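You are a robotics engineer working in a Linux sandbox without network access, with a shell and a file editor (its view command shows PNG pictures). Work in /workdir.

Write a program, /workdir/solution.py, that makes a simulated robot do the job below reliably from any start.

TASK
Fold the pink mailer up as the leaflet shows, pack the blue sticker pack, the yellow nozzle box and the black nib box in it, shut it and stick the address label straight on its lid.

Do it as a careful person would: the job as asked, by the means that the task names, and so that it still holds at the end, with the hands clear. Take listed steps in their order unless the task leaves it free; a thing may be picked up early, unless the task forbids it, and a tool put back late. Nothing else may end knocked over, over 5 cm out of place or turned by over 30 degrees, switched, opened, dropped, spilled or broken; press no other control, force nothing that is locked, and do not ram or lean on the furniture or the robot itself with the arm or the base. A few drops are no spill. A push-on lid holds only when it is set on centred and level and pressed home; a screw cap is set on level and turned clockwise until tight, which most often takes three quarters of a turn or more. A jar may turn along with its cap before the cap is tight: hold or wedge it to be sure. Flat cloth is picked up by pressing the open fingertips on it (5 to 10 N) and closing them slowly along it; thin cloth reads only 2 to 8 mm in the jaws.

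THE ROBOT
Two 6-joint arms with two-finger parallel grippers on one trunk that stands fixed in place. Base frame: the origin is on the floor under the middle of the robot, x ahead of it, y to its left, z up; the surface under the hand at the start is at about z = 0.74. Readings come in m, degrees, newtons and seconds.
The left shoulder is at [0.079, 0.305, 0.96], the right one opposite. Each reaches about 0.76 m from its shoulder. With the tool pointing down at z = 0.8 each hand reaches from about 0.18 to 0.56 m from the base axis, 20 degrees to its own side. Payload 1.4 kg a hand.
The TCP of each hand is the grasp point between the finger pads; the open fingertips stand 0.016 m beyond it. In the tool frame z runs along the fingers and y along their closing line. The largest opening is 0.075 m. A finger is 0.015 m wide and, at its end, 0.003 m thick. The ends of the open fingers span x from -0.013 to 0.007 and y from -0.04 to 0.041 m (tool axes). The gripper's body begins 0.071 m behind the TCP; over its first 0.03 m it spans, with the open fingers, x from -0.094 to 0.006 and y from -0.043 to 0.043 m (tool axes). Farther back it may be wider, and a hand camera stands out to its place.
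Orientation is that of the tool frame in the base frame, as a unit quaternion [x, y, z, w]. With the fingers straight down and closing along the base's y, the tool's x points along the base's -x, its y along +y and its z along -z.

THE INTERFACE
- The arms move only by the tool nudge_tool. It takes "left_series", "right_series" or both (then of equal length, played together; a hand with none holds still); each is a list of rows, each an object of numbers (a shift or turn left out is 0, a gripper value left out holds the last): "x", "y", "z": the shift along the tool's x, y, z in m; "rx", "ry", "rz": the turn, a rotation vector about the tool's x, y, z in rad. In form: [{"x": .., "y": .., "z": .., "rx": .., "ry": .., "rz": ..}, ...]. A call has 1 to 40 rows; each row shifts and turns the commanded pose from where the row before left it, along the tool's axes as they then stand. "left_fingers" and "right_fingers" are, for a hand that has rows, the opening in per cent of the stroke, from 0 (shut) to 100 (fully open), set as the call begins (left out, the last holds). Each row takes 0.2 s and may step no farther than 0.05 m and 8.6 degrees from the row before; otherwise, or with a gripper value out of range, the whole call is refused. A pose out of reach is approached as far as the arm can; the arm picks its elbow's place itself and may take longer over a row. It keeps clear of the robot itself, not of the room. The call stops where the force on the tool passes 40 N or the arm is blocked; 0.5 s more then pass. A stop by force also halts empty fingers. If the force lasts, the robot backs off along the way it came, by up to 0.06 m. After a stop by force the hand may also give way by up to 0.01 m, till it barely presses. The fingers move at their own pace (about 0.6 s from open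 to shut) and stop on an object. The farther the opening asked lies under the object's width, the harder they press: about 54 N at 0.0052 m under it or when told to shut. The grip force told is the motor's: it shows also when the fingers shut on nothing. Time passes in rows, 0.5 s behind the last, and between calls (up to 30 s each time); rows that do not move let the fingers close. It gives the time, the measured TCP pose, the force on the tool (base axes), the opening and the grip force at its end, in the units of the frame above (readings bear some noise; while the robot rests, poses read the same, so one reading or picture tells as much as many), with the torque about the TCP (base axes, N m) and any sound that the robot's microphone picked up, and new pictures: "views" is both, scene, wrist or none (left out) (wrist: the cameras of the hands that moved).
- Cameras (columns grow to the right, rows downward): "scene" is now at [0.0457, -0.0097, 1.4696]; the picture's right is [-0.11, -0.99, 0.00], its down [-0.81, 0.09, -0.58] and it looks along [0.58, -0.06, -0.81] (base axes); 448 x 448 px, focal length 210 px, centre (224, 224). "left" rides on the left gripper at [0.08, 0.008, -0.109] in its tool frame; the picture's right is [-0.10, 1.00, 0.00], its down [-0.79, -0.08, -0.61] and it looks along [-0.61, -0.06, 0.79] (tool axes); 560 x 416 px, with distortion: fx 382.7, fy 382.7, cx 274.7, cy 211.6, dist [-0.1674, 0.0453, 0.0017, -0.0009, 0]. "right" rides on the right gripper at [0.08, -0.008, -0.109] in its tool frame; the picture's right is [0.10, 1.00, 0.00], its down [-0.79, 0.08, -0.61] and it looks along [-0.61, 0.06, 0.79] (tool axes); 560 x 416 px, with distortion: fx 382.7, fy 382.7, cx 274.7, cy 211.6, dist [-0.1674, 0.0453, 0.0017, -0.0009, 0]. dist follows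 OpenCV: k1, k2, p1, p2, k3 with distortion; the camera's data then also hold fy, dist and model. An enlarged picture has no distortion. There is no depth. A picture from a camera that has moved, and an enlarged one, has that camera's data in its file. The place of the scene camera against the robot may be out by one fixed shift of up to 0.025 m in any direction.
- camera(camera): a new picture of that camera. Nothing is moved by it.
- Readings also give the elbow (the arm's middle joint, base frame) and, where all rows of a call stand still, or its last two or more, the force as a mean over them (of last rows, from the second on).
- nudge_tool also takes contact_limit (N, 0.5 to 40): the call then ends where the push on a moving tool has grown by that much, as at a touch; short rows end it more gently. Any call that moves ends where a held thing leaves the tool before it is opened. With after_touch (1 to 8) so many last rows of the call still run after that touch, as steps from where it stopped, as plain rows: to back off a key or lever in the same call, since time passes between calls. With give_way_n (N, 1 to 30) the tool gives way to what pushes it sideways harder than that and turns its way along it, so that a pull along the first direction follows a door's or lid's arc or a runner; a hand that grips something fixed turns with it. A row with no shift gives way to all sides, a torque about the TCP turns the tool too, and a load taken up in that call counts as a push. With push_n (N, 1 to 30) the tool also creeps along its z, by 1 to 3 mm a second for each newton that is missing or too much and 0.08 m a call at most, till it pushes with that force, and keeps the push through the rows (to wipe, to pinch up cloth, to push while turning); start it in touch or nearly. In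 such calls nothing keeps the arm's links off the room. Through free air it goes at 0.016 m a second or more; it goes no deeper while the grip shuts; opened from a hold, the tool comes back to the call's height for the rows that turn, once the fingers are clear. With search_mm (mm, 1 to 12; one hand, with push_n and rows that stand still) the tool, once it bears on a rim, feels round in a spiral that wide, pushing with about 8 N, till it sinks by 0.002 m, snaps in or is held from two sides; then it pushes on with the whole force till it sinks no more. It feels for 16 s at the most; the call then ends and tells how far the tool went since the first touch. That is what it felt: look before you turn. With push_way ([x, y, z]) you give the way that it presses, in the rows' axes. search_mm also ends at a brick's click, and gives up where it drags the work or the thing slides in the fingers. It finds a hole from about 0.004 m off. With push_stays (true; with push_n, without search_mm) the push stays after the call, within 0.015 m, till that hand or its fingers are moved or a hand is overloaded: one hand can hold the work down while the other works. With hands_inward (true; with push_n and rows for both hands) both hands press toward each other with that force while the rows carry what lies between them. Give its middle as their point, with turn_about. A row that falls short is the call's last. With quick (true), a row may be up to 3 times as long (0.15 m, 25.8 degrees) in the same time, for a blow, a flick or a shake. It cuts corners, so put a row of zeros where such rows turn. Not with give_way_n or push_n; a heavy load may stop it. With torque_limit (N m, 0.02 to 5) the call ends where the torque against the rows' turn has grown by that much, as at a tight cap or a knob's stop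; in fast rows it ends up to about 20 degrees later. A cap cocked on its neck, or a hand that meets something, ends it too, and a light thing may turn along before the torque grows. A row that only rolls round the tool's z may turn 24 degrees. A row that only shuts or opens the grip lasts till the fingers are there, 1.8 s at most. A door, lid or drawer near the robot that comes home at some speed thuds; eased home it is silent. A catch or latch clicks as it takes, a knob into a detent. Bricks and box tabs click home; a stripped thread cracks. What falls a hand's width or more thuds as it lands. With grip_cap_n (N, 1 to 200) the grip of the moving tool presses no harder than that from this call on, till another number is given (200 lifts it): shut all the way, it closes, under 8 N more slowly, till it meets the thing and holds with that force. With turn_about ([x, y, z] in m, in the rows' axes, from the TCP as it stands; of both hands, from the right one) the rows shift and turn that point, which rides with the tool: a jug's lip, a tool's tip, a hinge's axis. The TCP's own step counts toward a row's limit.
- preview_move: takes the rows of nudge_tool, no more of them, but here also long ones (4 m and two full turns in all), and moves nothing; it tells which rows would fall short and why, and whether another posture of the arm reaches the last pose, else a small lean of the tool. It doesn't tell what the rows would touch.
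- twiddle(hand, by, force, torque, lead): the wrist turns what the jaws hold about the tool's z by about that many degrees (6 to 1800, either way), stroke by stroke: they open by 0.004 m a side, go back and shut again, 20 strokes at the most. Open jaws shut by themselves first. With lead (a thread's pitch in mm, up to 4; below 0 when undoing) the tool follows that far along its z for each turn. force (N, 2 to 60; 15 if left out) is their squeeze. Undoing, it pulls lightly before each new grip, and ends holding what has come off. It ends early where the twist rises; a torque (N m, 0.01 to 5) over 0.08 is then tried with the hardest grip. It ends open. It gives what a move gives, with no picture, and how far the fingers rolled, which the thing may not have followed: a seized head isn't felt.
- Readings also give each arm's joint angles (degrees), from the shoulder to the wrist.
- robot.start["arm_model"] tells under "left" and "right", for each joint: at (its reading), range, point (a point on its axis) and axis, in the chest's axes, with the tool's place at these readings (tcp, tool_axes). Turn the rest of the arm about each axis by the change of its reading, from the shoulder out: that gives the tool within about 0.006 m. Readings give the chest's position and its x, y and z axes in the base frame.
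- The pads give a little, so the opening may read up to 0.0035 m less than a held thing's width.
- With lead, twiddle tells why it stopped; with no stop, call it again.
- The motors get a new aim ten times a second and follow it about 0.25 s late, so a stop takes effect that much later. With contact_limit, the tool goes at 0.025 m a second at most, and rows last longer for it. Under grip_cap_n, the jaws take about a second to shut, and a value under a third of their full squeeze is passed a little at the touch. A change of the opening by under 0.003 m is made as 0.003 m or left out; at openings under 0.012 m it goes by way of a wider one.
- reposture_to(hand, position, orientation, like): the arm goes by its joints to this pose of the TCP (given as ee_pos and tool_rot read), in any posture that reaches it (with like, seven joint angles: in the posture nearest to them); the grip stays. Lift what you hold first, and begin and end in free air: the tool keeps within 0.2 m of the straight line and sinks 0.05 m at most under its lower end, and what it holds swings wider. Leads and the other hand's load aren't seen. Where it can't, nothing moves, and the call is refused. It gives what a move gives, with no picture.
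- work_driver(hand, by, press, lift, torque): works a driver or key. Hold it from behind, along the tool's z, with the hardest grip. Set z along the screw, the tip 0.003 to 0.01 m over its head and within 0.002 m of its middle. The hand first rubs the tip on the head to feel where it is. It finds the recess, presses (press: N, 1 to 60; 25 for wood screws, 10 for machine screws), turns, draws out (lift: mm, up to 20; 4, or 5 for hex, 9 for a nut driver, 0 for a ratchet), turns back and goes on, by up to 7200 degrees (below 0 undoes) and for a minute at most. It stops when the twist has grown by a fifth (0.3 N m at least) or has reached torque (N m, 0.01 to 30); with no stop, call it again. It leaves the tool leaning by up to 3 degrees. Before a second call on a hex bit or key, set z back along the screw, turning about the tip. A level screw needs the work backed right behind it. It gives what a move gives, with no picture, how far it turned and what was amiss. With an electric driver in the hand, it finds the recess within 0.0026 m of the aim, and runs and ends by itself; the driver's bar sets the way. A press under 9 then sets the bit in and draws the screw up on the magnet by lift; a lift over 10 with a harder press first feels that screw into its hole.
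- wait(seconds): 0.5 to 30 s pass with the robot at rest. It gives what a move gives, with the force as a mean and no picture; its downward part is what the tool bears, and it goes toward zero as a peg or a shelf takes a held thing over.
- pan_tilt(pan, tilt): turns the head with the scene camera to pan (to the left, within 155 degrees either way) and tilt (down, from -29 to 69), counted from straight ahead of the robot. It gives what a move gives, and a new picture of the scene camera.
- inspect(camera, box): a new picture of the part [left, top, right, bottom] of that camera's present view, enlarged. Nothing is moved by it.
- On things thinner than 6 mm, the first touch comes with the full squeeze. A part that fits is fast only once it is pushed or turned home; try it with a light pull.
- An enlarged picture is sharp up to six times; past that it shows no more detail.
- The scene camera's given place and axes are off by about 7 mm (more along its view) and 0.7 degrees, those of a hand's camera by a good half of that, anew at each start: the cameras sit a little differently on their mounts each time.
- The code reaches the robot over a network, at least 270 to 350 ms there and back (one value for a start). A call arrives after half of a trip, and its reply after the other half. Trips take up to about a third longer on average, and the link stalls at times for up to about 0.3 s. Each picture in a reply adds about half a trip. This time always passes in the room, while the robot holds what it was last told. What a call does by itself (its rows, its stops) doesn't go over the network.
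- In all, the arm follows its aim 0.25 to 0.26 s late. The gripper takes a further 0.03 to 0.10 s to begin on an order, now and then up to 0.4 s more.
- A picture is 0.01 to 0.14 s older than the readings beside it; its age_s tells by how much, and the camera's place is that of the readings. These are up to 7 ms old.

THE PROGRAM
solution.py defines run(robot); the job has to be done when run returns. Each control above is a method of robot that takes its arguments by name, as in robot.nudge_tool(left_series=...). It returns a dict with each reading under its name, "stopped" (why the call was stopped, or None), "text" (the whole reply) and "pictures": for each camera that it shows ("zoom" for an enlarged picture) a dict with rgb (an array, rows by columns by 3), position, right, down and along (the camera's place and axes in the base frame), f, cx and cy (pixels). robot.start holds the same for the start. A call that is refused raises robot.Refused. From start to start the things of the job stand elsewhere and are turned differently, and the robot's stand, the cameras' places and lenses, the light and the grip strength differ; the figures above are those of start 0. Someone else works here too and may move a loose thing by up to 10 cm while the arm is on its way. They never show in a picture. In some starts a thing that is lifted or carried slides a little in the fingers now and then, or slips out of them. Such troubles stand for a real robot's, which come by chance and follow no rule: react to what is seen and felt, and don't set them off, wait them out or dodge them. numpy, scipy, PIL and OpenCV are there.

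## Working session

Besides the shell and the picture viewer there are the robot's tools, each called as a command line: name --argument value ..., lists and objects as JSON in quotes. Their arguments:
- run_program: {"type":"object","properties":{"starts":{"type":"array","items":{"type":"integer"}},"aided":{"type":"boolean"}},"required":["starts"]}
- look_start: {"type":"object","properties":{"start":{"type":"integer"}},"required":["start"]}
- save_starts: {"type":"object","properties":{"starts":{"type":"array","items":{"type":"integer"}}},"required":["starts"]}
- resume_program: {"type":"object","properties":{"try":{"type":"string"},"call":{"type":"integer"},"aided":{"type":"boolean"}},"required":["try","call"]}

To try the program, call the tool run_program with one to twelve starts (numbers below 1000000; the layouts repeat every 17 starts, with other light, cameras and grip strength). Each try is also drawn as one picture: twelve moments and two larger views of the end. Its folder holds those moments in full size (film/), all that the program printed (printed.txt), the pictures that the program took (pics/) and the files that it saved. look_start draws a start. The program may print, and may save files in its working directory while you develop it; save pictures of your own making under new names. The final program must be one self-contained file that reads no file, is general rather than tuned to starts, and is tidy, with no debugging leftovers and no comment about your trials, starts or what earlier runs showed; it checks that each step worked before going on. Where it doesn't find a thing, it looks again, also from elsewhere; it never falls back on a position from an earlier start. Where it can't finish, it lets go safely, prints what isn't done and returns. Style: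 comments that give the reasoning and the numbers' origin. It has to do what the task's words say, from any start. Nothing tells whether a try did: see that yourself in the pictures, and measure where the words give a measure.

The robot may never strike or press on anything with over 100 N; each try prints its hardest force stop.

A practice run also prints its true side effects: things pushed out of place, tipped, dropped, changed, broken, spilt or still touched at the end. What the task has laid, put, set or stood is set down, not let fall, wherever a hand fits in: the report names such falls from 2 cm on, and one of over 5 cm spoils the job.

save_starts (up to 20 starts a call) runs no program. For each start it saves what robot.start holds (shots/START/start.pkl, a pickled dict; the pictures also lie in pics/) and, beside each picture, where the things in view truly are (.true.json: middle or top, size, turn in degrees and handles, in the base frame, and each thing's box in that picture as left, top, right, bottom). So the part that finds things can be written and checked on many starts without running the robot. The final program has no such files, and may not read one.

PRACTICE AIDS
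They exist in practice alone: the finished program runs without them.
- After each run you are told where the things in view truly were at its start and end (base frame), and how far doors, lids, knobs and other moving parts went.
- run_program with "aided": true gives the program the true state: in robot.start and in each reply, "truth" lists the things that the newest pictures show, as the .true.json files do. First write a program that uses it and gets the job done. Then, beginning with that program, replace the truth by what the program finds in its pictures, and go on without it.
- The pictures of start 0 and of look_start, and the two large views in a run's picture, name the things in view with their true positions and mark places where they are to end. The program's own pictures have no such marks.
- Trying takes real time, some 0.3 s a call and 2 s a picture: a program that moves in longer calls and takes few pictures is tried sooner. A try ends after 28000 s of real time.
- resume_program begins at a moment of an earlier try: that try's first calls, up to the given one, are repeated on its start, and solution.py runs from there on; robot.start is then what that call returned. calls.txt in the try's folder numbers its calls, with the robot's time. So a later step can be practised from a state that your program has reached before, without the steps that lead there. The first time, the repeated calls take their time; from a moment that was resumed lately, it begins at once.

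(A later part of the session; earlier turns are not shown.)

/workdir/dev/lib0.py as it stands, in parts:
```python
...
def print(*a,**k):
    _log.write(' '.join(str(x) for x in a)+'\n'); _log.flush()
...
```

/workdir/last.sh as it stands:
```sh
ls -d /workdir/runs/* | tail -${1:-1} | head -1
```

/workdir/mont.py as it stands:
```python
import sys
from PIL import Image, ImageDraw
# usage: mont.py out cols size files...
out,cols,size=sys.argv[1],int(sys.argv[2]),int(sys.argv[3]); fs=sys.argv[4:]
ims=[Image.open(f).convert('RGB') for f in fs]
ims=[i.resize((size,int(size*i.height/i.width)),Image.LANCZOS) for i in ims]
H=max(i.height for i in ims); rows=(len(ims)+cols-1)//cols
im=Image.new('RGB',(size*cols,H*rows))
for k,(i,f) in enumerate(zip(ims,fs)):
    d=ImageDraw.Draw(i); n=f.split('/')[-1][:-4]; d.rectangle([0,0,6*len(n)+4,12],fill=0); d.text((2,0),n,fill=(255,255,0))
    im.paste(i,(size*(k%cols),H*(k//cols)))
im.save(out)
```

```bash
cd /workdir; for i in 3 2 1; do d=$(./last.sh $i); echo $d; cut -c1-170 $d/log.txt; done; python3 mont.py pics/a.png 3 400 $(./last.sh 3)/v_*.png $(./last.sh 2)/v_*.png $(./last.sh 1)/v_*.png
```

```text
/workdir/runs/014_start22
  !! stops so far: 1, the hardest at 46 N
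  !! stopped in row 10 (right hand): the force on the tool passed its limit at 46 N (the readings are from after the stop); the commanded pose is now the measured one
STOPPED stopped in row 10 (right hand): the force on the tool passed its limit at 46 N (the readings are from after the stop); the commanded pose is now the measured one
[3] hold r [  39.  -100.7    5. ] [1.6 0.6 5. ]   | [0.411, -0.05, 0.742] -107.0 tilt 0
  !! stops so far: 1, the hardest at 46 N
  !! stops so far: 1, the hardest at 46 N
[5] touch l [-165.8  -94.4    0.4] [-0.9  1.2  6. ]   | [0.411, -0.051, 0.741] -107.0 tilt 0
  !! stops so far: 1, the hardest at 46 N
[6] edge l [-155.5  -95.7    0.8] [-2.1 -2.5  2.7]   | [0.411, -0.051, 0.741] -107.0 tilt 0
  !! stops so far: 1, the hardest at 46 N
[7] pre l [-151.8  -96.     0.9] [-6.   1.2  0.8]   | [0.41, -0.052, 0.742] -107.0 tilt 0
  !! stops so far: 1, the hardest at 46 N
[8] 15 l [-149.9  -96.1   15.2] [-7.3  2.4 -2.1] Lfear=13  | [0.41, -0.053, 0.742] -107.0 tilt 0
  !! stops so far: 1, the hardest at 46 N
[9] 30 l [-144.7  -95.8   29.7] [-7.5 -1.   0.3] Lfear=28  | [0.41, -0.053, 0.742] -107.0 tilt 0
  !! stops so far: 1, the hardest at 46 N
[10] 45 l [-136.7  -95.8   41.3] [-5.8 -0.8  1.8] Lfear=42  | [0.41, -0.053, 0.742] -107.0 tilt 0
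  !! stops so far: 1, the hardest at 46 N
[11] 60 l [-124.3  -95.9   51.8] [-6.9 -3.9  5.9] Lfear=58  | [0.41, -0.053, 0.742] -107.0 tilt 0
   S up Lfear=58  | [0.41, -0.053, 0.742] -107.0 tilt 0
  !! stops so far: 1, the hardest at 46 N
[12] relax l [-126.3  -95.9   51.9] [-0.8 -4.   0.8] Lfear=27  | [0.41, -0.053, 0.742] -107.0 tilt 0
  !! stops so far: 1, the hardest at 46 N
[13] rel l [-170.2  -96.1   50.6] [ 1.2  3.  -0.8] Lfear=27  | [0.41, -0.053, 0.742] -107.0 tilt 0
[13] wait l [-170.2  -96.1   50.6] [ 0.6  3.2 -1.1] Lfear=27  | [0.41, -0.053, 0.742] -107.0 tilt 0
   S end Lfear=27  | [0.41, -0.053, 0.742] -107.0 tilt 0
/workdir/runs/014_start39
[3] hold r [-24.7  -6.6  -2. ] [ 3.3 -0.1 28.1]   | [0.411, -0.051, 0.741] -107.0 tilt 0
[5] touch l [-256.4    0.4    0.2] [ 0.5 -3.5  4.4]   | [0.411, -0.051, 0.741] -107.0 tilt 0
[6] edge l [-245.6    0.7    0.9] [-3.8 -1.4  0.9]   | [0.411, -0.051, 0.741] -107.0 tilt 0
[7] pre l [-243.5    0.6    0.8] [-7.4 -4.1  0.6]   | [0.411, -0.051, 0.741] -107.0 tilt 0
[8] 15 l [-236.8    0.6   37.8] [-5.8 -0.2  0.1] Lin=12 Lout=3 Ltop=12  | [0.411, -0.051, 0.741] -107.0 tilt 0
[9] 30 l [-213.9    0.4   70.9] [-2.7 -8.   0.2] Lin=15 Lout=7 Ltop=34  | [0.411, -0.051, 0.741] -107.0 tilt 0
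   S up Lin=-2 Ltop=9  | [0.411, -0.051, 0.741] -107.0 tilt 0
[10] relax l [-214.8   -1.1   70.5] [ 0.2  5.2 -0.8] Lin=-2 Ltop=9  | [0.411, -0.051, 0.741] -107.0 tilt 0
[11] rel l [-258.9    0.8   71.3] [-0.4 -5.1  0.4] Lin=-2 Ltop=9  | [0.411, -0.051, 0.741] -107.0 tilt 0
[11] wait l [-259.     0.9   71.2] [ 0.1 -1.6  0.7] Lin=-2 Ltop=9  | [0.411, -0.051, 0.741] -107.0 tilt 0
   S end Lin=-2 Ltop=9  | [0.411, -0.051, 0.741] -107.0 tilt 0
/workdir/runs/014_start5
[3] hold r [ 2.5 12.  -2.4] [ 8.7  1.5 28.2]   | [0.411, -0.052, 0.741] -107.0 tilt 0
[5] touch l [ -32.4 -146.1    2.2] [ 1.2  2.2 11.1]   | [0.411, -0.051, 0.741] -107.0 tilt 0
[6] edge l [ -33.3 -140.2    3.2] [ 0.1 -5.1  3.9]   | [0.411, -0.051, 0.741] -107.0 tilt 0
[7] pre l [ -33.5 -129.1    4.2] [-2.2 -6.6  0.9]   | [0.411, -0.051, 0.741] -107.0 tilt 0
[8] 15 l [ -33.9 -126.    19.3] [ 0.9 -5.2 -4.8] fwall=12  | [0.411, -0.051, 0.741] -107.0 tilt 0
[9] 30 l [-26.8 -88.4  39.8] [-0.  -0.3 -0.7]   | [0.411, -0.051, 0.741] -107.0 tilt 0
[10] 45 l [-28.6 -80.8  54.2] [-2.  -5.   0.6]   | [0.411, -0.051, 0.741] -107.0 tilt 0
[11] 60 l [-29.9 -73.5  64.2] [-2.5 -4.3  0. ]   | [0.411, -0.051, 0.741] -107.0 tilt 0
   S up   | [0.411, -0.051, 0.741] -107.0 tilt 0
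[12] relax l [-30.  -73.3  65. ] [ 0.7 -0.4 -1. ]   | [0.411, -0.051, 0.741] -107.0 tilt 0
[13] rel l [ -30.5 -146.8   63.8] [ 1.2  3.1 -1.8]   | [0.411, -0.051, 0.741] -107.0 tilt 0
[13] wait l [ -30.5 -146.9   63.8] [ 0.2  1.8 -0.1]   | [0.411, -0.051, 0.741] -107.0 tilt 0
   S end   | [0.411, -0.051, 0.741] -107.0 tilt 0
```

View /workdir/pics/a.png

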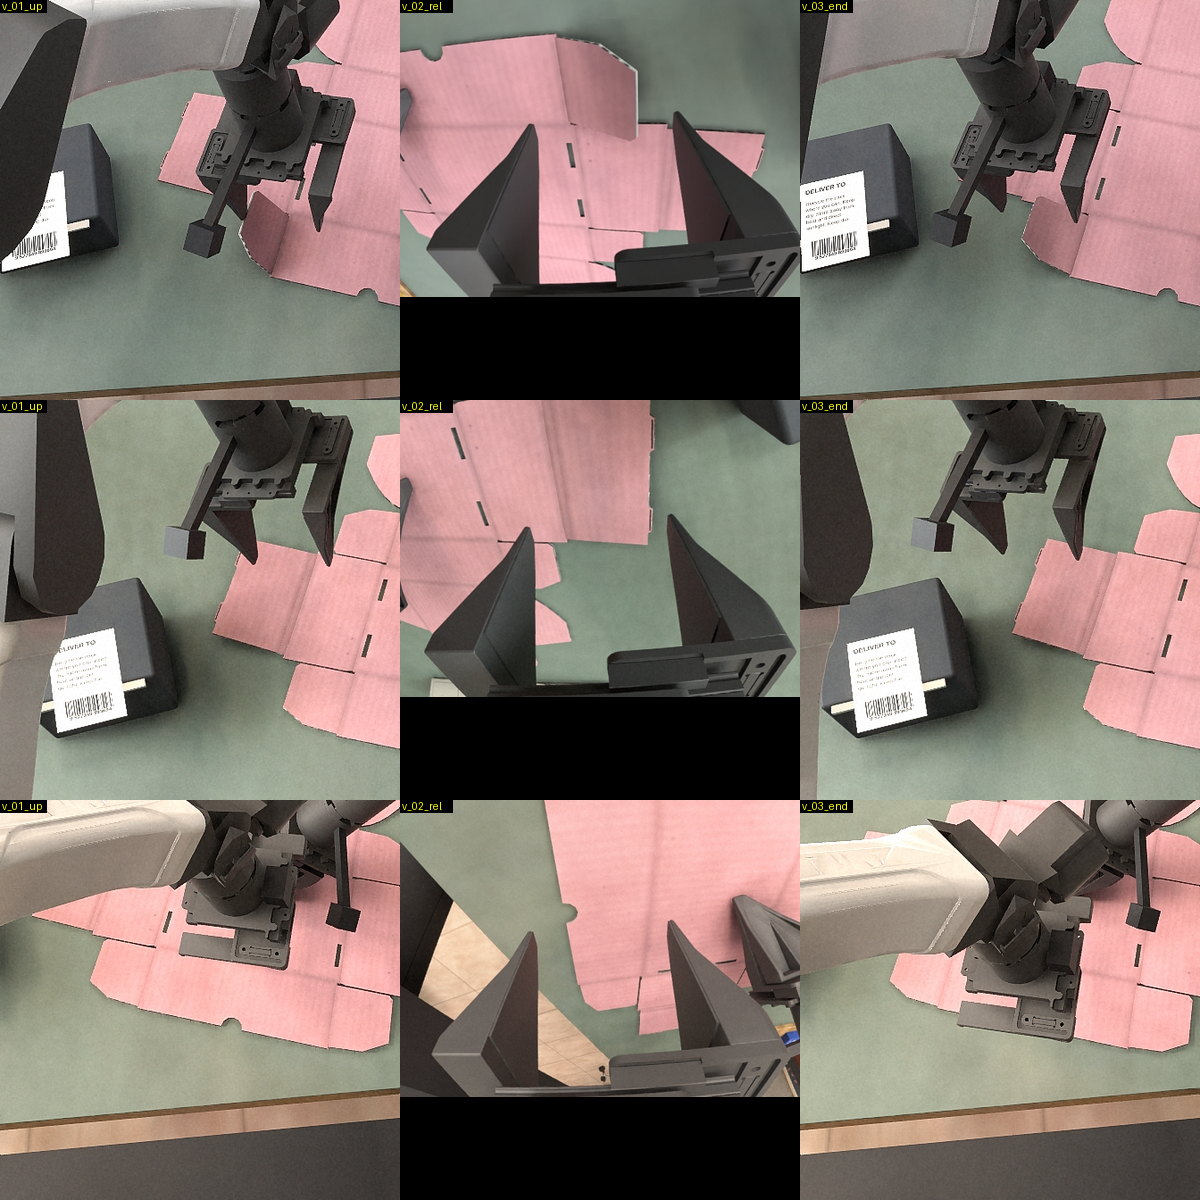

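```bash
cd /workdir; ls; cat dev/kin.py; cat dev/lib0.py; cat dev/lib1.py
```

```text
__pycache__
dev
geo.py
last.sh
mk.sh
mont.py
pics
runs
shots
solution.py
start0
import numpy as np
from scipy.spatial.transform import Rotation as Rot
def _rod(a,t):
    K=np.array([[0,-a[2],a[1]],[a[2],0,-a[0]],[-a[1],a[0],0]]); return np.eye(3)+np.sin(t)*K+(1-np.cos(t))*K@K
class Arm:
    def __init__(s,start,h):
        m=start['arm_model'][h]; J=[0,1,3,4,5,6]; c=np.array([0,0,0.96])
        s.at=np.radians(m['at'])[J]; s.rng=np.radians(m['range'])[J]
        s.pt=np.array(m['point'])[J]+c; s.ax=np.array(m['axis'])[J]; s.ax/=np.linalg.norm(s.ax,axis=1)[:,None]
        s.tcp=np.array(m['tcp'])+c; s.R=Rot.from_matrix(np.array(m['tool_axes']).T).as_matrix()
    def fk(s,q,full=False):
        R=np.eye(3); t=np.zeros(3); P=[];A=[]
        for i in range(6):
            p=R@s.pt[i]+t; a=R@s.ax[i]; P.append(p);A.append(a)
            M=_rod(a,q[i]-s.at[i]); R=M@R; t=M@(t-p)+p
        out=(R@s.tcp+t,R@s.R)
        return out+(np.array(P),np.array(A)) if full else out
    def ik(s,p,R,q0=None,it=60):
        q=np.array(s.at if q0 is None else q0,float)
        for _ in range(it):
            x,Q,P,A=s.fk(q,True)
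            e=np.r_[p-x,0.2*Rot.from_matrix(R@Q.T).as_rotvec()]
            if np.linalg.norm(e)<1e-5: break
            J=np.r_[np.cross(A,x-P).T,0.2*A.T]
            d=J.T@np.linalg.solve(J@J.T+1e-4*np.eye(6),e); d*=min(1,0.4/np.abs(d).max())
            q=np.clip(q+d,s.rng[:,0],s.rng[:,1])
        return q,np.linalg.norm(e)
    def margin(s,q): return np.degrees(np.minimum(q-s.rng[:,0],s.rng[:,1]-q).min())
def frame(z,y):
    z=np.array(z,float);z/=np.linalg.norm(z);y=np.array(y,float);y=y-z*(y@z);y/=np.linalg.norm(y)
    return np.c_[np.cross(y,z),y,z]
import numpy as np, json, time
from PIL import Image
from scipy.spatial.transform import Rotation as Rot
np.set_printoptions(precision=4, suppress=True, linewidth=200)
DOWN = np.array([[-1.,0,0],[0,1,0],[0,0,-1]])
def rz(d): return Rot.from_euler('z',d,degrees=True).as_matrix()
def rv(ax,d): 
    ax=np.array(ax,float); return Rot.from_rotvec(ax/np.linalg.norm(ax)*np.radians(d)).as_matrix()
class Bot:
    def __init__(s, robot):
        s.r=robot; s.last=robot.start; s.cmd={}
        for h in ('left','right'): s.cmd[h]=s.pose(h)
    def pose(s,h):
        return np.array(s.last[h+'_ee_pos']), Rot.from_quat(s.last[h+'_tool_rot']).as_matrix()
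    def rows(s,h,way,n):
        p,R=s.cmd[h]; out=[]
        for q,Q in way:
            d=R.T@(q-p); w=Rot.from_matrix(R.T@Q).as_rotvec()
            out.append(dict(x=d[0],y=d[1],z=d[2],rx=w[0],ry=w[1],rz=w[2])); p,R=q,Q
        return [{k:float(v) for k,v in r.items()} for r in out]
    def line(s,h,q,Q,n):
        p,R=s.cmd[h]; w=Rot.from_matrix(R.T@Q).as_rotvec()
        return [(p+(q-p)*i/n, R@Rot.from_rotvec(w*i/n).as_matrix()) for i in range(1,n+1)]
    def go(s,step=0.03,hold=0,fing={},**kw):
        tg={h:kw.pop(h) for h in ('left','right') if h in kw}
        n=1
        for h,(q,Q) in tg.items():
            p,R=s.cmd[h]
            n=max(n,int(np.ceil(np.linalg.norm(np.array(q)-p)/step)),int(np.ceil(np.degrees(Rot.from_matrix(R.T@Q).magnitude())/8)))
        ways={h:s.line(h,np.array(q,float),Q,n)+[(np.array(q,float),Q)]*hold for h,(q,Q) in tg.items()}
        return s.play(ways,fing,**kw)
    def play(s,ways,fing={},**kw):
        n=len(next(iter(ways.values())))
        for a in range(0,n,40):
            args=dict(kw)
            for h,w in ways.items():
                args[h+'_series']=s.rows(h,w[a:a+40],0); s.cmd[h]=w[a:a+40][-1]
                if h in fing: args[h+'_fingers']=fing[h]
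            s.last=s.r.nudge_tool(**args)
            REC.append((dict(s.cmd),{k:v for k,v in s.last.items() if k!='pictures'})); pickle.dump(REC,open('rec.pkl','wb'))
            for l in s.last['text'].split('\n'):
                if not l.startswith(('left_','right_','chest','head','t:','left joints','right joints')): print('  !!',l)
                for h in ways:
                    if l.startswith(h+' hand out of reach'): s.cmd[h]=s.pose(h)
            if s.last['stopped']: print('STOPPED',s.last['stopped']); break
        return s.last
    def rep(s,h,tag=''):
        p,R=s.pose(h); q,Q=s.cmd[h]
        print(f"{tag} t={s.last['t']} {h} p={p} err_mm={np.round((p-q)*1000,1)} rot={np.round(np.degrees(Rot.from_matrix(R@Q.T).as_rotvec()),1)} F={s.last[h+'_force']} gap={s.last[h+'_finger_gap']} q={s.last[h+'_joint angles']}")
    def proj(s,pic,P):
        d=np.array(P)-pic['position']; z=d@pic['along']
        return np.array([pic['cx']+pic['f']*(d@pic['right'])/z, pic['cy']+pic['f']*(d@pic['down'])/z])
    def zoom(s,P,half,name=None):
        sc=s.r.start['pictures']['scene'] if not hasattr(s,'scene') else s.scene
        c=s.proj(sc,P); w=half*sc['f']/((np.array(P)-sc['position'])@sc['along'])
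        box=[int(max(0,c[0]-w)),int(max(0,c[1]-w)),int(min(448,c[0]+w)),int(min(448,c[1]+w))]
        r=s.r.inspect(camera='scene',box=box)
        if name: Image.fromarray(r['pictures']['zoom']['rgb']).save(name+'.png')
        return r
def angles(r):
    return {t['name'][12:]:t['now'] for t in r.get('truth',[]) if 'now' in t}
def thing(r,n):
    for t in r.get('truth',[]):
        if t['name']==n: return t
import pickle
_log=open('log.txt','w')
def print(*a,**k):
    _log.write(' '.join(str(x) for x in a)+'\n'); _log.flush()
def frame(z,y):
    z=np.array(z,float);z/=np.linalg.norm(z);y=np.array(y,float);y=y-z*(y@z);y/=np.linalg.norm(y)
    return np.c_[np.cross(y,z),y,z]
SH={'left ':'L','right ':'R','front ':'f','back ':'b','outer wall':'out','inner wall':'in','wall top':'top','lid wing':'wing'}
def angs(r):
    o=[]
    for k,v in sorted(angles(r).items()):
        if abs(v)>0.4:
            for a,c in SH.items(): k=k.replace(a,c)
            o.append(f'{k}={v:.0f}')
    t=thing(r,'pink mailer')
    return ' '.join(o)+(f"  | {t['centre']} {t['yaw']} tilt {t['tilt']}" if t else '')
REC=[]
import os
START=int(os.getcwd().split('start')[-1].split('_')[0]) if 'start' in os.getcwd() else 0
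KQ=np.array([270,430,270,18,18,11.])
U,V,Z=np.eye(3)
def A3(*a): return np.array(a,float)
class X(Bot):
    """experiment helper: everything in mailer frame, mm"""
    def __init__(s,robot):
        super().__init__(robot); s.A={h:Arm(robot.start,h) for h in ('left','right')}
        s.o={'left':A3(0,0,16),'right':A3(0,0,16)}; s.locate(); s.n=0
    def locate(s):
        m=thing(s.last,'pink mailer')
        if m: s.c=np.array(m['centre']); s.c[2]=0.74; s.M=rz(m['yaw'])
    def q(s,h): return np.radians(s.last[h+'_joint angles'])[[0,1,3,4,5,6]]
    def P(s,h,x,R,F=None):
        R=s.M@R; x=s.c+s.M@np.array(x,float)/1000; p=x-R@s.o[h]/1000
        if F is None: return (p,R)
        q,e=s.A[h].ik(p,R,s.q(h)); _,_,Pt,Ax=s.A[h].fk(q,True)
        if e>1e-3: print('  IK fail',h,e,np.degrees(q).round())
        return s.A[h].fk(q+np.cross(Ax,x-Pt)@(s.M@np.array(F,float))/KQ)
    def tip(s,h):
        p,R=s.pose(h); return s.M.T@(p+R@s.o[h]/1000-s.c)*1000
    def st(s,tag,h): print(f"[{len(REC)}] {tag}",h[0],np.round(s.tip(h),1),np.round(s.M.T@s.last[h+'_force'],1),angs(s.last))
    def mv(s,h,x,R,F=None,**k): return s.go(**{h:s.P(h,x,R,F)},**k)
    def W(s,n,h): s.n+=1; Image.fromarray(s.last['pictures'][h]['rgb']).save('v_%02d_%s.png'%(s.n,n))
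    def S(s,n,x=(0,0,30),half=0.2):
        s.n+=1; r=s.zoom(s.c+s.M@np.array(x)/1000,half,'v_%02d_%s'%(s.n,n)); print('   S',n,angs(r)); return r
    def press(s,h,x,R,N=25):
        s.mv(h,A3(x[0],x[1],20),R); s.mv(h,A3(x[0],x[1],3),R,(0,0,-N),step=0.006)
    def lift(s,h,E,d,L,R,top=50,N=9):
        """E edge point, d inward unit direction"""
        E=A3(*E,0); d=np.array(d,float)
        s.mv(h,E-8*d+20*Z,R); s.mv(h,E-7*d+2*Z,R,-8*Z,step=0.005,hold=1); s.st('touch',h); z0=s.tip(h)[2]+0.3
        s.mv(h,E+2*d+z0*Z,R,4*d-1.0*Z,step=0.003,hold=1); s.st('edge',h); e=s.tip(h); e[2]=z0
        s.mv(h,e+d,R,N*d-0.5*Z,step=0.005,hold=1); s.st('pre',h); e=s.tip(h); e[2]=z0
        def arc(t):
            t=np.radians(t); return s.P(h,e+L*(1-np.cos(t))*d+L*np.sin(t)*Z,R,(N*np.cos(t)+1.5*np.sin(t))*d+(-N*np.sin(t)+1.5*np.cos(t))*Z)
        for t in range(0,top,15):
            s.play({h:[arc(t+k) for k in (3,6,9,12,15)]}); s.st(t+15,h)
        return e
def tool(d,tilt,sign):
    """fingers lean by tilt toward d; tool y = sign*d"""
    t=np.radians(tilt); d=np.array(d,float); return frame(-Z*np.cos(t)+d*np.sin(t),sign*d)
```

```bash
cd /workdir; cat dev/e5.py; ls runs; ls runs/$(ls runs | tail -1); python3 -c "
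import json
d=json.load(open('shots/5/pics/000_scene.true.json'))
print(json.dumps(d)[:6000])
"
```

```text
def run(robot):
    b=X(robot); k=(START//17)%3; h='left'
    D=tool(U,0,-1)
    b.go(left=([0.35,0.22,0.92],DOWN),right=([0.35,-0.3,0.9],DOWN),fing={'left':100,'right':0})
    if k==0:   # front wall
        b.o[h]=A3(2,-37.5,16); R=rv(V,-10)@tool(V,8,1); d=V; E=(-30,-135); L=71; hold=((-10,15),rv(V,35)@rv(U,-10)@D)
    elif k==1: # front ear
        b.o[h]=A3(0,37.5,16); R=tool(U,8,-1); d=U; E=(-159.5,-95); L=60; hold=((30,-95),rv(V,30)@D)
    else:
        b.o[h]=A3(0,37.5,16); R=tool(U,8,-1); d=U; E=(-249.4,0); L=146; hold=((-40,0),rv(V,20)@D)
    b.press('right',*hold,N=28); b.st('hold','right')
    e=b.lift(h,E,d,L,R,top=60 if k<2 else 30)
    b.S('up',(*E,30))
    x=b.tip(h); b.mv(h,x,R); b.st('relax',h)
    b.mv(h,A3(*E,x[2])-10*d,R,step=0.005,hold=3,views='wrist'); b.st('rel',h); b.W('rel',h)
    b.last=robot.wait(seconds=5); b.st('wait',h)
    b.S('end',(*E,30))
002_start5
003_start5
004_start5
005_start5
006_start5
007_start5
008_start5
009_start5
010_start5
011_start5
012_start5
013_start5
014_start22
014_start39
014_start5
calls.txt
film
film.png
log.txt
pics
printed.txt
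rec.pkl
solution.py
v_01_up.png
v_02_rel.png
v_03_end.png
{"time_s": 0.0, "things": [{"name": "pink mailer", "centre": [0.411, -0.052, 0.741], "size": [0.206, 0.128, 0.003], "yaw": -107.0, "tilt": 0, "foot_top_z": [0.74, 0.743], "box": [197, 239, 257, 279]}, {"name": "blue sticker pack", "centre": [0.557, -0.517, 0.756], "size": [0.085, 0.052, 0.016], "yaw": -114.0, "tilt": 0, "foot_top_z": [0.748, 0.764], "box": [322, 209, 345, 225]}, {"name": "pink mailer inside", "top": [0.415, -0.053, 0.743], "size": [0.162, 0.101], "yaw": -107.0}, {"name": "yellow nozzle box", "centre": [0.635, -0.552, 0.756], "size": [0.075, 0.048, 0.016], "yaw": -114.0, "tilt": 0, "foot_top_z": [0.748, 0.764], "box": [325, 195, 344, 209]}, {"name": "black nib box", "centre": [0.479, -0.483, 0.756], "size": [0.07, 0.04, 0.016], "yaw": -114.0, "tilt": 0, "foot_top_z": [0.748, 0.764], "box": [322, 225, 342, 240]}, {"name": "address label", "centre": [0.353, 0.298, 0.815], "size": [0.06, 0.09, 0.0], "yaw": -78.0, "tilt": 0, "foot_top_z": [0.814, 0.816], "box": [115, 258, 135, 288]}, {"name": "label feeder", "centre": [0.39, 0.306, 0.777], "size": [0.12, 0.118, 0.075], "yaw": -78.0, "tilt": 0, "foot_top_z": [0.74, 0.815], "box": [106, 244, 150, 288]}, {"name": "pink mailer left inner wall", "centre": [0.474, 0.155, 0.741], "handles": [[0.482, 0.181, 0.741]], "moves": "turns", "axis": [0.96, -0.29, 0.0], "pivot": [0.464, 0.122, 0.741], "now": 0.0, "shut_open": [90.0, 0.0], "box": [161, 234, 187, 263]}, {"name": "pink mailer left front ear", "centre": [0.355, 0.1, 0.741], "handles": [[0.365, 0.121, 0.741]], "moves": "turns", "axis": [0.96, -0.29, 0.0], "pivot": [0.344, 0.073, 0.741], "now": -0.0, "shut_open": [90.0, 0.0], "box": [178, 266, 198, 286]}, {"name": "pink mailer left wall top", "centre": [0.463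, 0.119, 0.741], "moves": "turns", "axis": [0.96, -0.29, 0.0], "pivot": [0.462, 0.115, 0.741], "now": 0.0, "shut_open": [90.0, 0.0], "box": [178, 236, 189, 264]}, {"name": "pink mailer left outer wall", "centre": [0.452, 0.081, 0.741], "moves": "turns", "axis": [0.96, -0.29, 0.0], "pivot": [0.441, 0.047, 0.741], "now": 0.0, "shut_open": [90.0, 0.0], "box": [179, 236, 206, 268]}, {"name": "order goods board", "centre": [0.557, -0.517, 0.744], "size": [0.13, 0.25, 0.008], "yaw": -114.0, "tilt": 0, "foot_top_z": [0.74, 0.748], "box": [314, 194, 349, 247]}, {"name": "pink mailer right inner wall", "centre": [0.348, -0.258, 0.741], "handles": [[0.34, -0.284, 0.741]], "moves": "turns", "axis": [-0.96, 0.29, 0.0], "pivot": [0.358, -0.225, 0.741], "now": 0.0, "shut_open": [90.0, 0.0], "box": [274, 253, 295, 286]}, {"name": "pink mailer front wall", "centre": [0.316, -0.023, 0.741], "moves": "turns", "axis": [0.29, 0.96, 0.0], "pivot": [0.35, -0.033, 0.741], "now": 0.0, "shut_open": [90.0, 0.0], "box": [192, 268, 252, 299]}]}
```

View /workdir/start0/pics/000_scene.png

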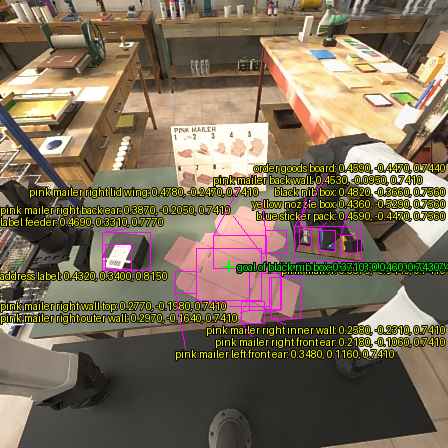

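View /workdir/pics/blank_rect.png

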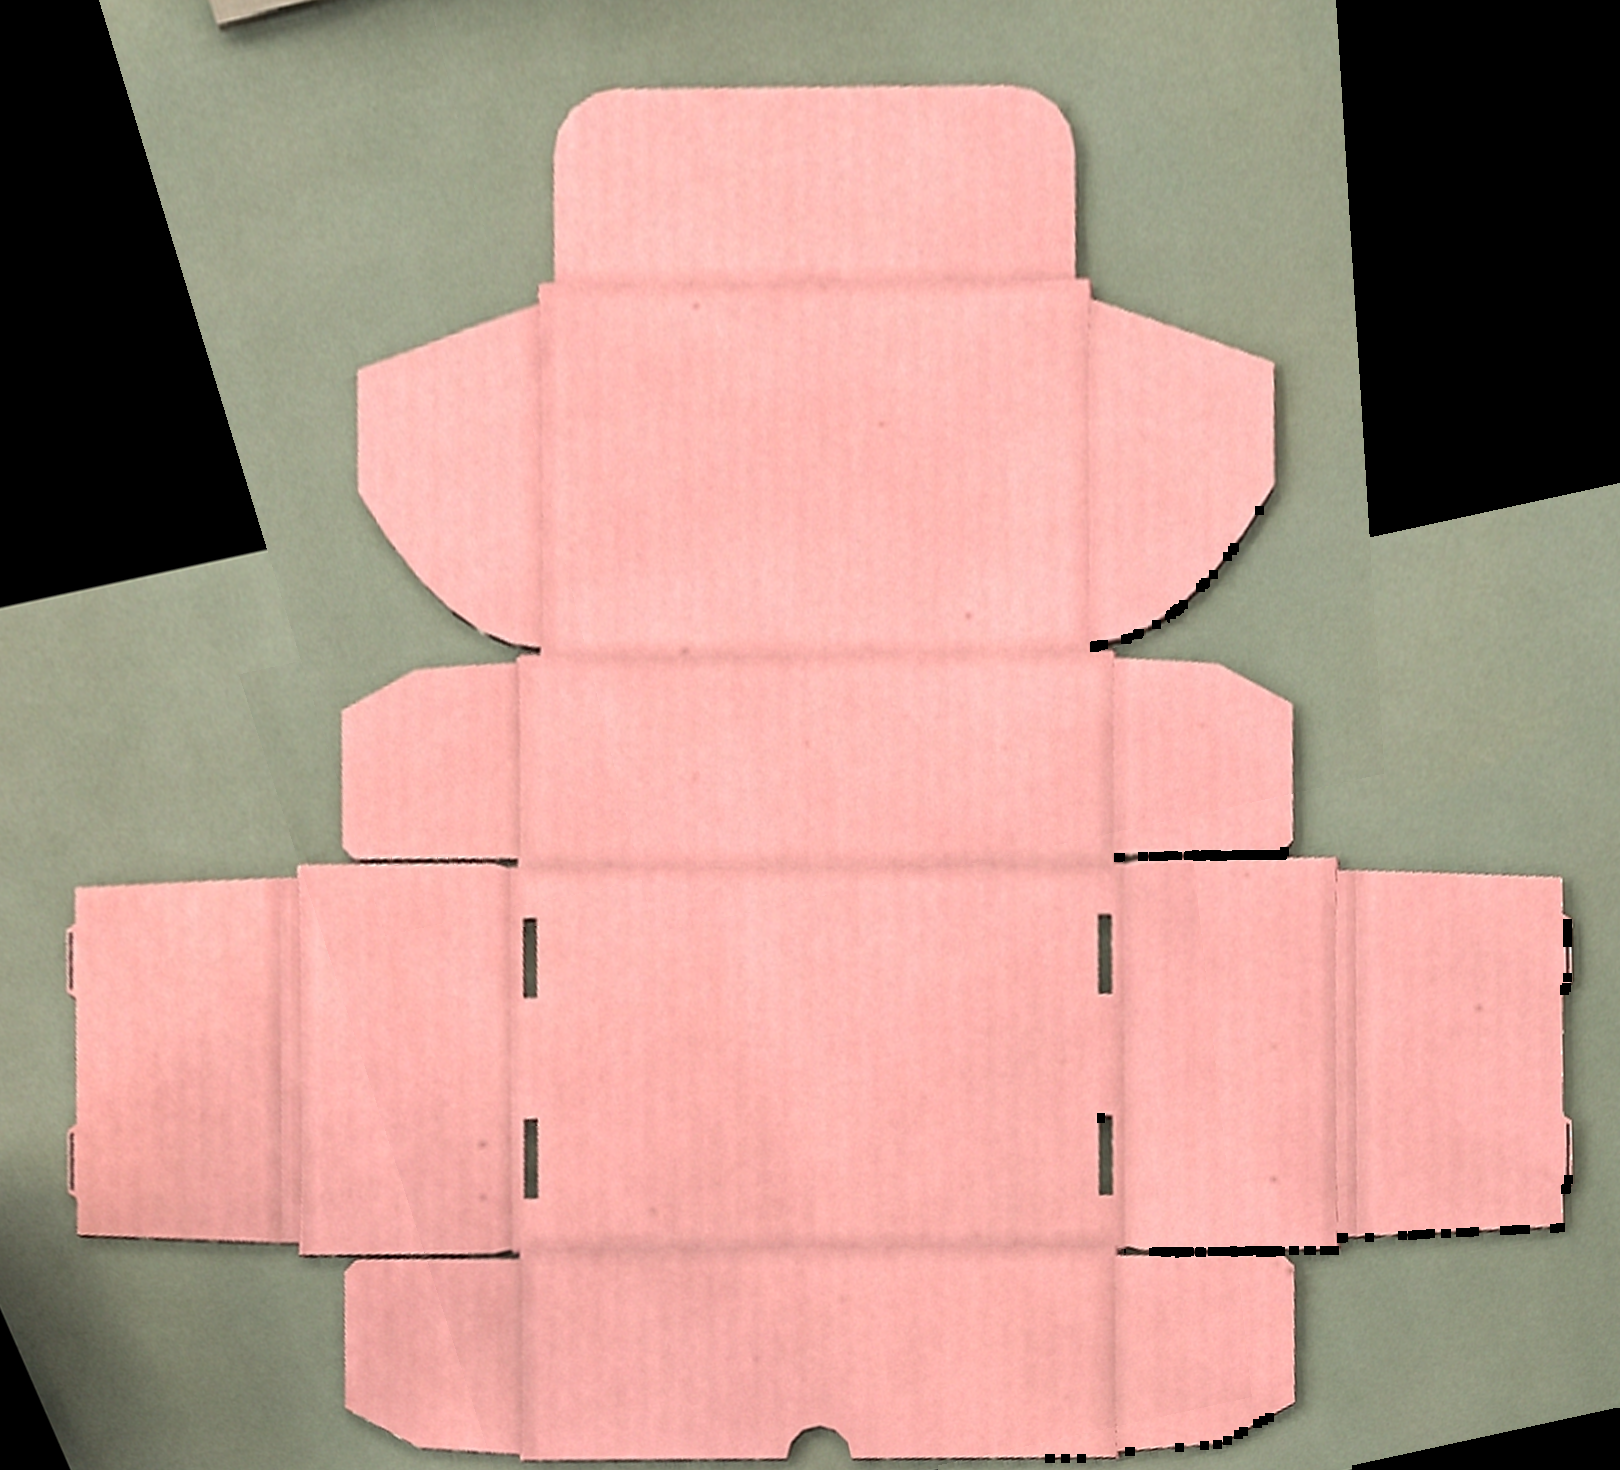

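```bash
cd /workdir; ls pics; python3 -c "
import json
for s in range(17):
    d=json.load(open(f'shots/{s}/pics/000_scene.true.json'))
    o={t['name']:t for t in d['things']}
    print(s,[ (o[k]['centre'][:2],o[k]['yaw']) for k in ('pink mailer','blue sticker pack','address label') if k in o])
"; for r in runs/014*; do echo $r; grep -v "stops so far" $r/log.txt; done
```

```text
a.png
b.png
blank_rect.png
leaf.png
m1.png
m2.png
0 [([0.367, -0.044], -120.0), ([0.459, -0.447], 165.0), ([0.432, 0.34], -102.0)]
1 [([0.328, 0.081], -114.0), ([0.301, -0.329], -112.0), ([0.408, 0.443], -78.0)]
2 [([0.381, -0.048], -55.0), ([0.437, -0.473], 1.0), ([0.311, 0.296], -73.0)]
3 [([0.352, -0.058], -109.0), ([0.45, -0.428], -102.0), ([0.389, 0.346], -85.0)]
4 [([0.465, 0.008], -58.0), ([0.513, -0.386], 16.0), ([0.535, 0.368], -86.0)]
5 [([0.411, -0.052], -107.0), ([0.557, -0.517], -114.0), ([0.353, 0.298], -78.0)]
6 [([0.387, -0.163], -116.0), ([0.4, -0.515], 98.0), ([0.352, 0.213], -103.0)]
7 [([0.413, -0.044], -105.0), ([0.563, -0.487], 86.0), ([0.404, 0.274], -82.0)]
8 [([0.434, -0.065], -124.0), ([0.483, -0.454], 150.0), ([0.472, 0.309], -88.0)]
9 [([0.432, -0.023], -64.0), ([0.521, -0.464], -101.0), ([0.372, 0.33], -106.0)]
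10 [([0.387, 0.051], -78.0), ([0.405, -0.391], 125.0), ([0.456, 0.353], -124.0)]
11 [([0.403, 0.12], -89.0), ([0.361, -0.365], 14.0), ([0.469, 0.41], -61.0)]
12 [([0.398, 0.026], -108.0), ([0.416, -0.396], -5.0), ([0.473, 0.385], -118.0)]
13 [([0.394, 0.025], -138.0), ([0.414, -0.384], 103.0), ([0.352, 0.356], -90.0)]
14 [([0.415, 0.064], -97.0), ([0.549, -0.402], 63.0), ([0.474, 0.411], -117.0)]
15 [([0.388, -0.054], -129.0), ([0.455, -0.504], -50.0), ([0.374, 0.286], -66.0)]
16 [([0.396, -0.112], -76.0), ([0.521, -0.556], -37.0), ([0.437, 0.241], -81.0)]
runs/014_start22
  !! stopped in row 10 (right hand): the force on the tool passed its limit at 46 N (the readings are from after the stop); the commanded pose is now the measured one
STOPPED stopped in row 10 (right hand): the force on the tool passed its limit at 46 N (the readings are from after the stop); the commanded pose is now the measured one
[3] hold r [  39.  -100.7    5. ] [1.6 0.6 5. ]   | [0.411, -0.05, 0.742] -107.0 tilt 0
[5] touch l [-165.8  -94.4    0.4] [-0.9  1.2  6. ]   | [0.411, -0.051, 0.741] -107.0 tilt 0
[6] edge l [-155.5  -95.7    0.8] [-2.1 -2.5  2.7]   | [0.411, -0.051, 0.741] -107.0 tilt 0
[7] pre l [-151.8  -96.     0.9] [-6.   1.2  0.8]   | [0.41, -0.052, 0.742] -107.0 tilt 0
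[8] 15 l [-149.9  -96.1   15.2] [-7.3  2.4 -2.1] Lfear=13  | [0.41, -0.053, 0.742] -107.0 tilt 0
[9] 30 l [-144.7  -95.8   29.7] [-7.5 -1.   0.3] Lfear=28  | [0.41, -0.053, 0.742] -107.0 tilt 0
[10] 45 l [-136.7  -95.8   41.3] [-5.8 -0.8  1.8] Lfear=42  | [0.41, -0.053, 0.742] -107.0 tilt 0
[11] 60 l [-124.3  -95.9   51.8] [-6.9 -3.9  5.9] Lfear=58  | [0.41, -0.053, 0.742] -107.0 tilt 0
   S up Lfear=58  | [0.41, -0.053, 0.742] -107.0 tilt 0
[12] relax l [-126.3  -95.9   51.9] [-0.8 -4.   0.8] Lfear=27  | [0.41, -0.053, 0.742] -107.0 tilt 0
[13] rel l [-170.2  -96.1   50.6] [ 1.2  3.  -0.8] Lfear=27  | [0.41, -0.053, 0.742] -107.0 tilt 0
[13] wait l [-170.2  -96.1   50.6] [ 0.6  3.2 -1.1] Lfear=27  | [0.41, -0.053, 0.742] -107.0 tilt 0
   S end Lfear=27  | [0.41, -0.053, 0.742] -107.0 tilt 0
runs/014_start39
[3] hold r [-24.7  -6.6  -2. ] [ 3.3 -0.1 28.1]   | [0.411, -0.051, 0.741] -107.0 tilt 0
[5] touch l [-256.4    0.4    0.2] [ 0.5 -3.5  4.4]   | [0.411, -0.051, 0.741] -107.0 tilt 0
[6] edge l [-245.6    0.7    0.9] [-3.8 -1.4  0.9]   | [0.411, -0.051, 0.741] -107.0 tilt 0
[7] pre l [-243.5    0.6    0.8] [-7.4 -4.1  0.6]   | [0.411, -0.051, 0.741] -107.0 tilt 0
[8] 15 l [-236.8    0.6   37.8] [-5.8 -0.2  0.1] Lin=12 Lout=3 Ltop=12  | [0.411, -0.051, 0.741] -107.0 tilt 0
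[9] 30 l [-213.9    0.4   70.9] [-2.7 -8.   0.2] Lin=15 Lout=7 Ltop=34  | [0.411, -0.051, 0.741] -107.0 tilt 0
   S up Lin=-2 Ltop=9  | [0.411, -0.051, 0.741] -107.0 tilt 0
[10] relax l [-214.8   -1.1   70.5] [ 0.2  5.2 -0.8] Lin=-2 Ltop=9  | [0.411, -0.051, 0.741] -107.0 tilt 0
[11] rel l [-258.9    0.8   71.3] [-0.4 -5.1  0.4] Lin=-2 Ltop=9  | [0.411, -0.051, 0.741] -107.0 tilt 0
[11] wait l [-259.     0.9   71.2] [ 0.1 -1.6  0.7] Lin=-2 Ltop=9  | [0.411, -0.051, 0.741] -107.0 tilt 0
   S end Lin=-2 Ltop=9  | [0.411, -0.051, 0.741] -107.0 tilt 0
runs/014_start5
[3] hold r [ 2.5 12.  -2.4] [ 8.7  1.5 28.2]   | [0.411, -0.052, 0.741] -107.0 tilt 0
[5] touch l [ -32.4 -146.1    2.2] [ 1.2  2.2 11.1]   | [0.411, -0.051, 0.741] -107.0 tilt 0
[6] edge l [ -33.3 -140.2    3.2] [ 0.1 -5.1  3.9]   | [0.411, -0.051, 0.741] -107.0 tilt 0
[7] pre l [ -33.5 -129.1    4.2] [-2.2 -6.6  0.9]   | [0.411, -0.051, 0.741] -107.0 tilt 0
[8] 15 l [ -33.9 -126.    19.3] [ 0.9 -5.2 -4.8] fwall=12  | [0.411, -0.051, 0.741] -107.0 tilt 0
[9] 30 l [-26.8 -88.4  39.8] [-0.  -0.3 -0.7]   | [0.411, -0.051, 0.741] -107.0 tilt 0
[10] 45 l [-28.6 -80.8  54.2] [-2.  -5.   0.6]   | [0.411, -0.051, 0.741] -107.0 tilt 0
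[11] 60 l [-29.9 -73.5  64.2] [-2.5 -4.3  0. ]   | [0.411, -0.051, 0.741] -107.0 tilt 0
   S up   | [0.411, -0.051, 0.741] -107.0 tilt 0
[12] relax l [-30.  -73.3  65. ] [ 0.7 -0.4 -1. ]   | [0.411, -0.051, 0.741] -107.0 tilt 0
[13] rel l [ -30.5 -146.8   63.8] [ 1.2  3.1 -1.8]   | [0.411, -0.051, 0.741] -107.0 tilt 0
[13] wait l [ -30.5 -146.9   63.8] [ 0.2  1.8 -0.1]   | [0.411, -0.051, 0.741] -107.0 tilt 0
   S end   | [0.411, -0.051, 0.741] -107.0 tilt 0
```

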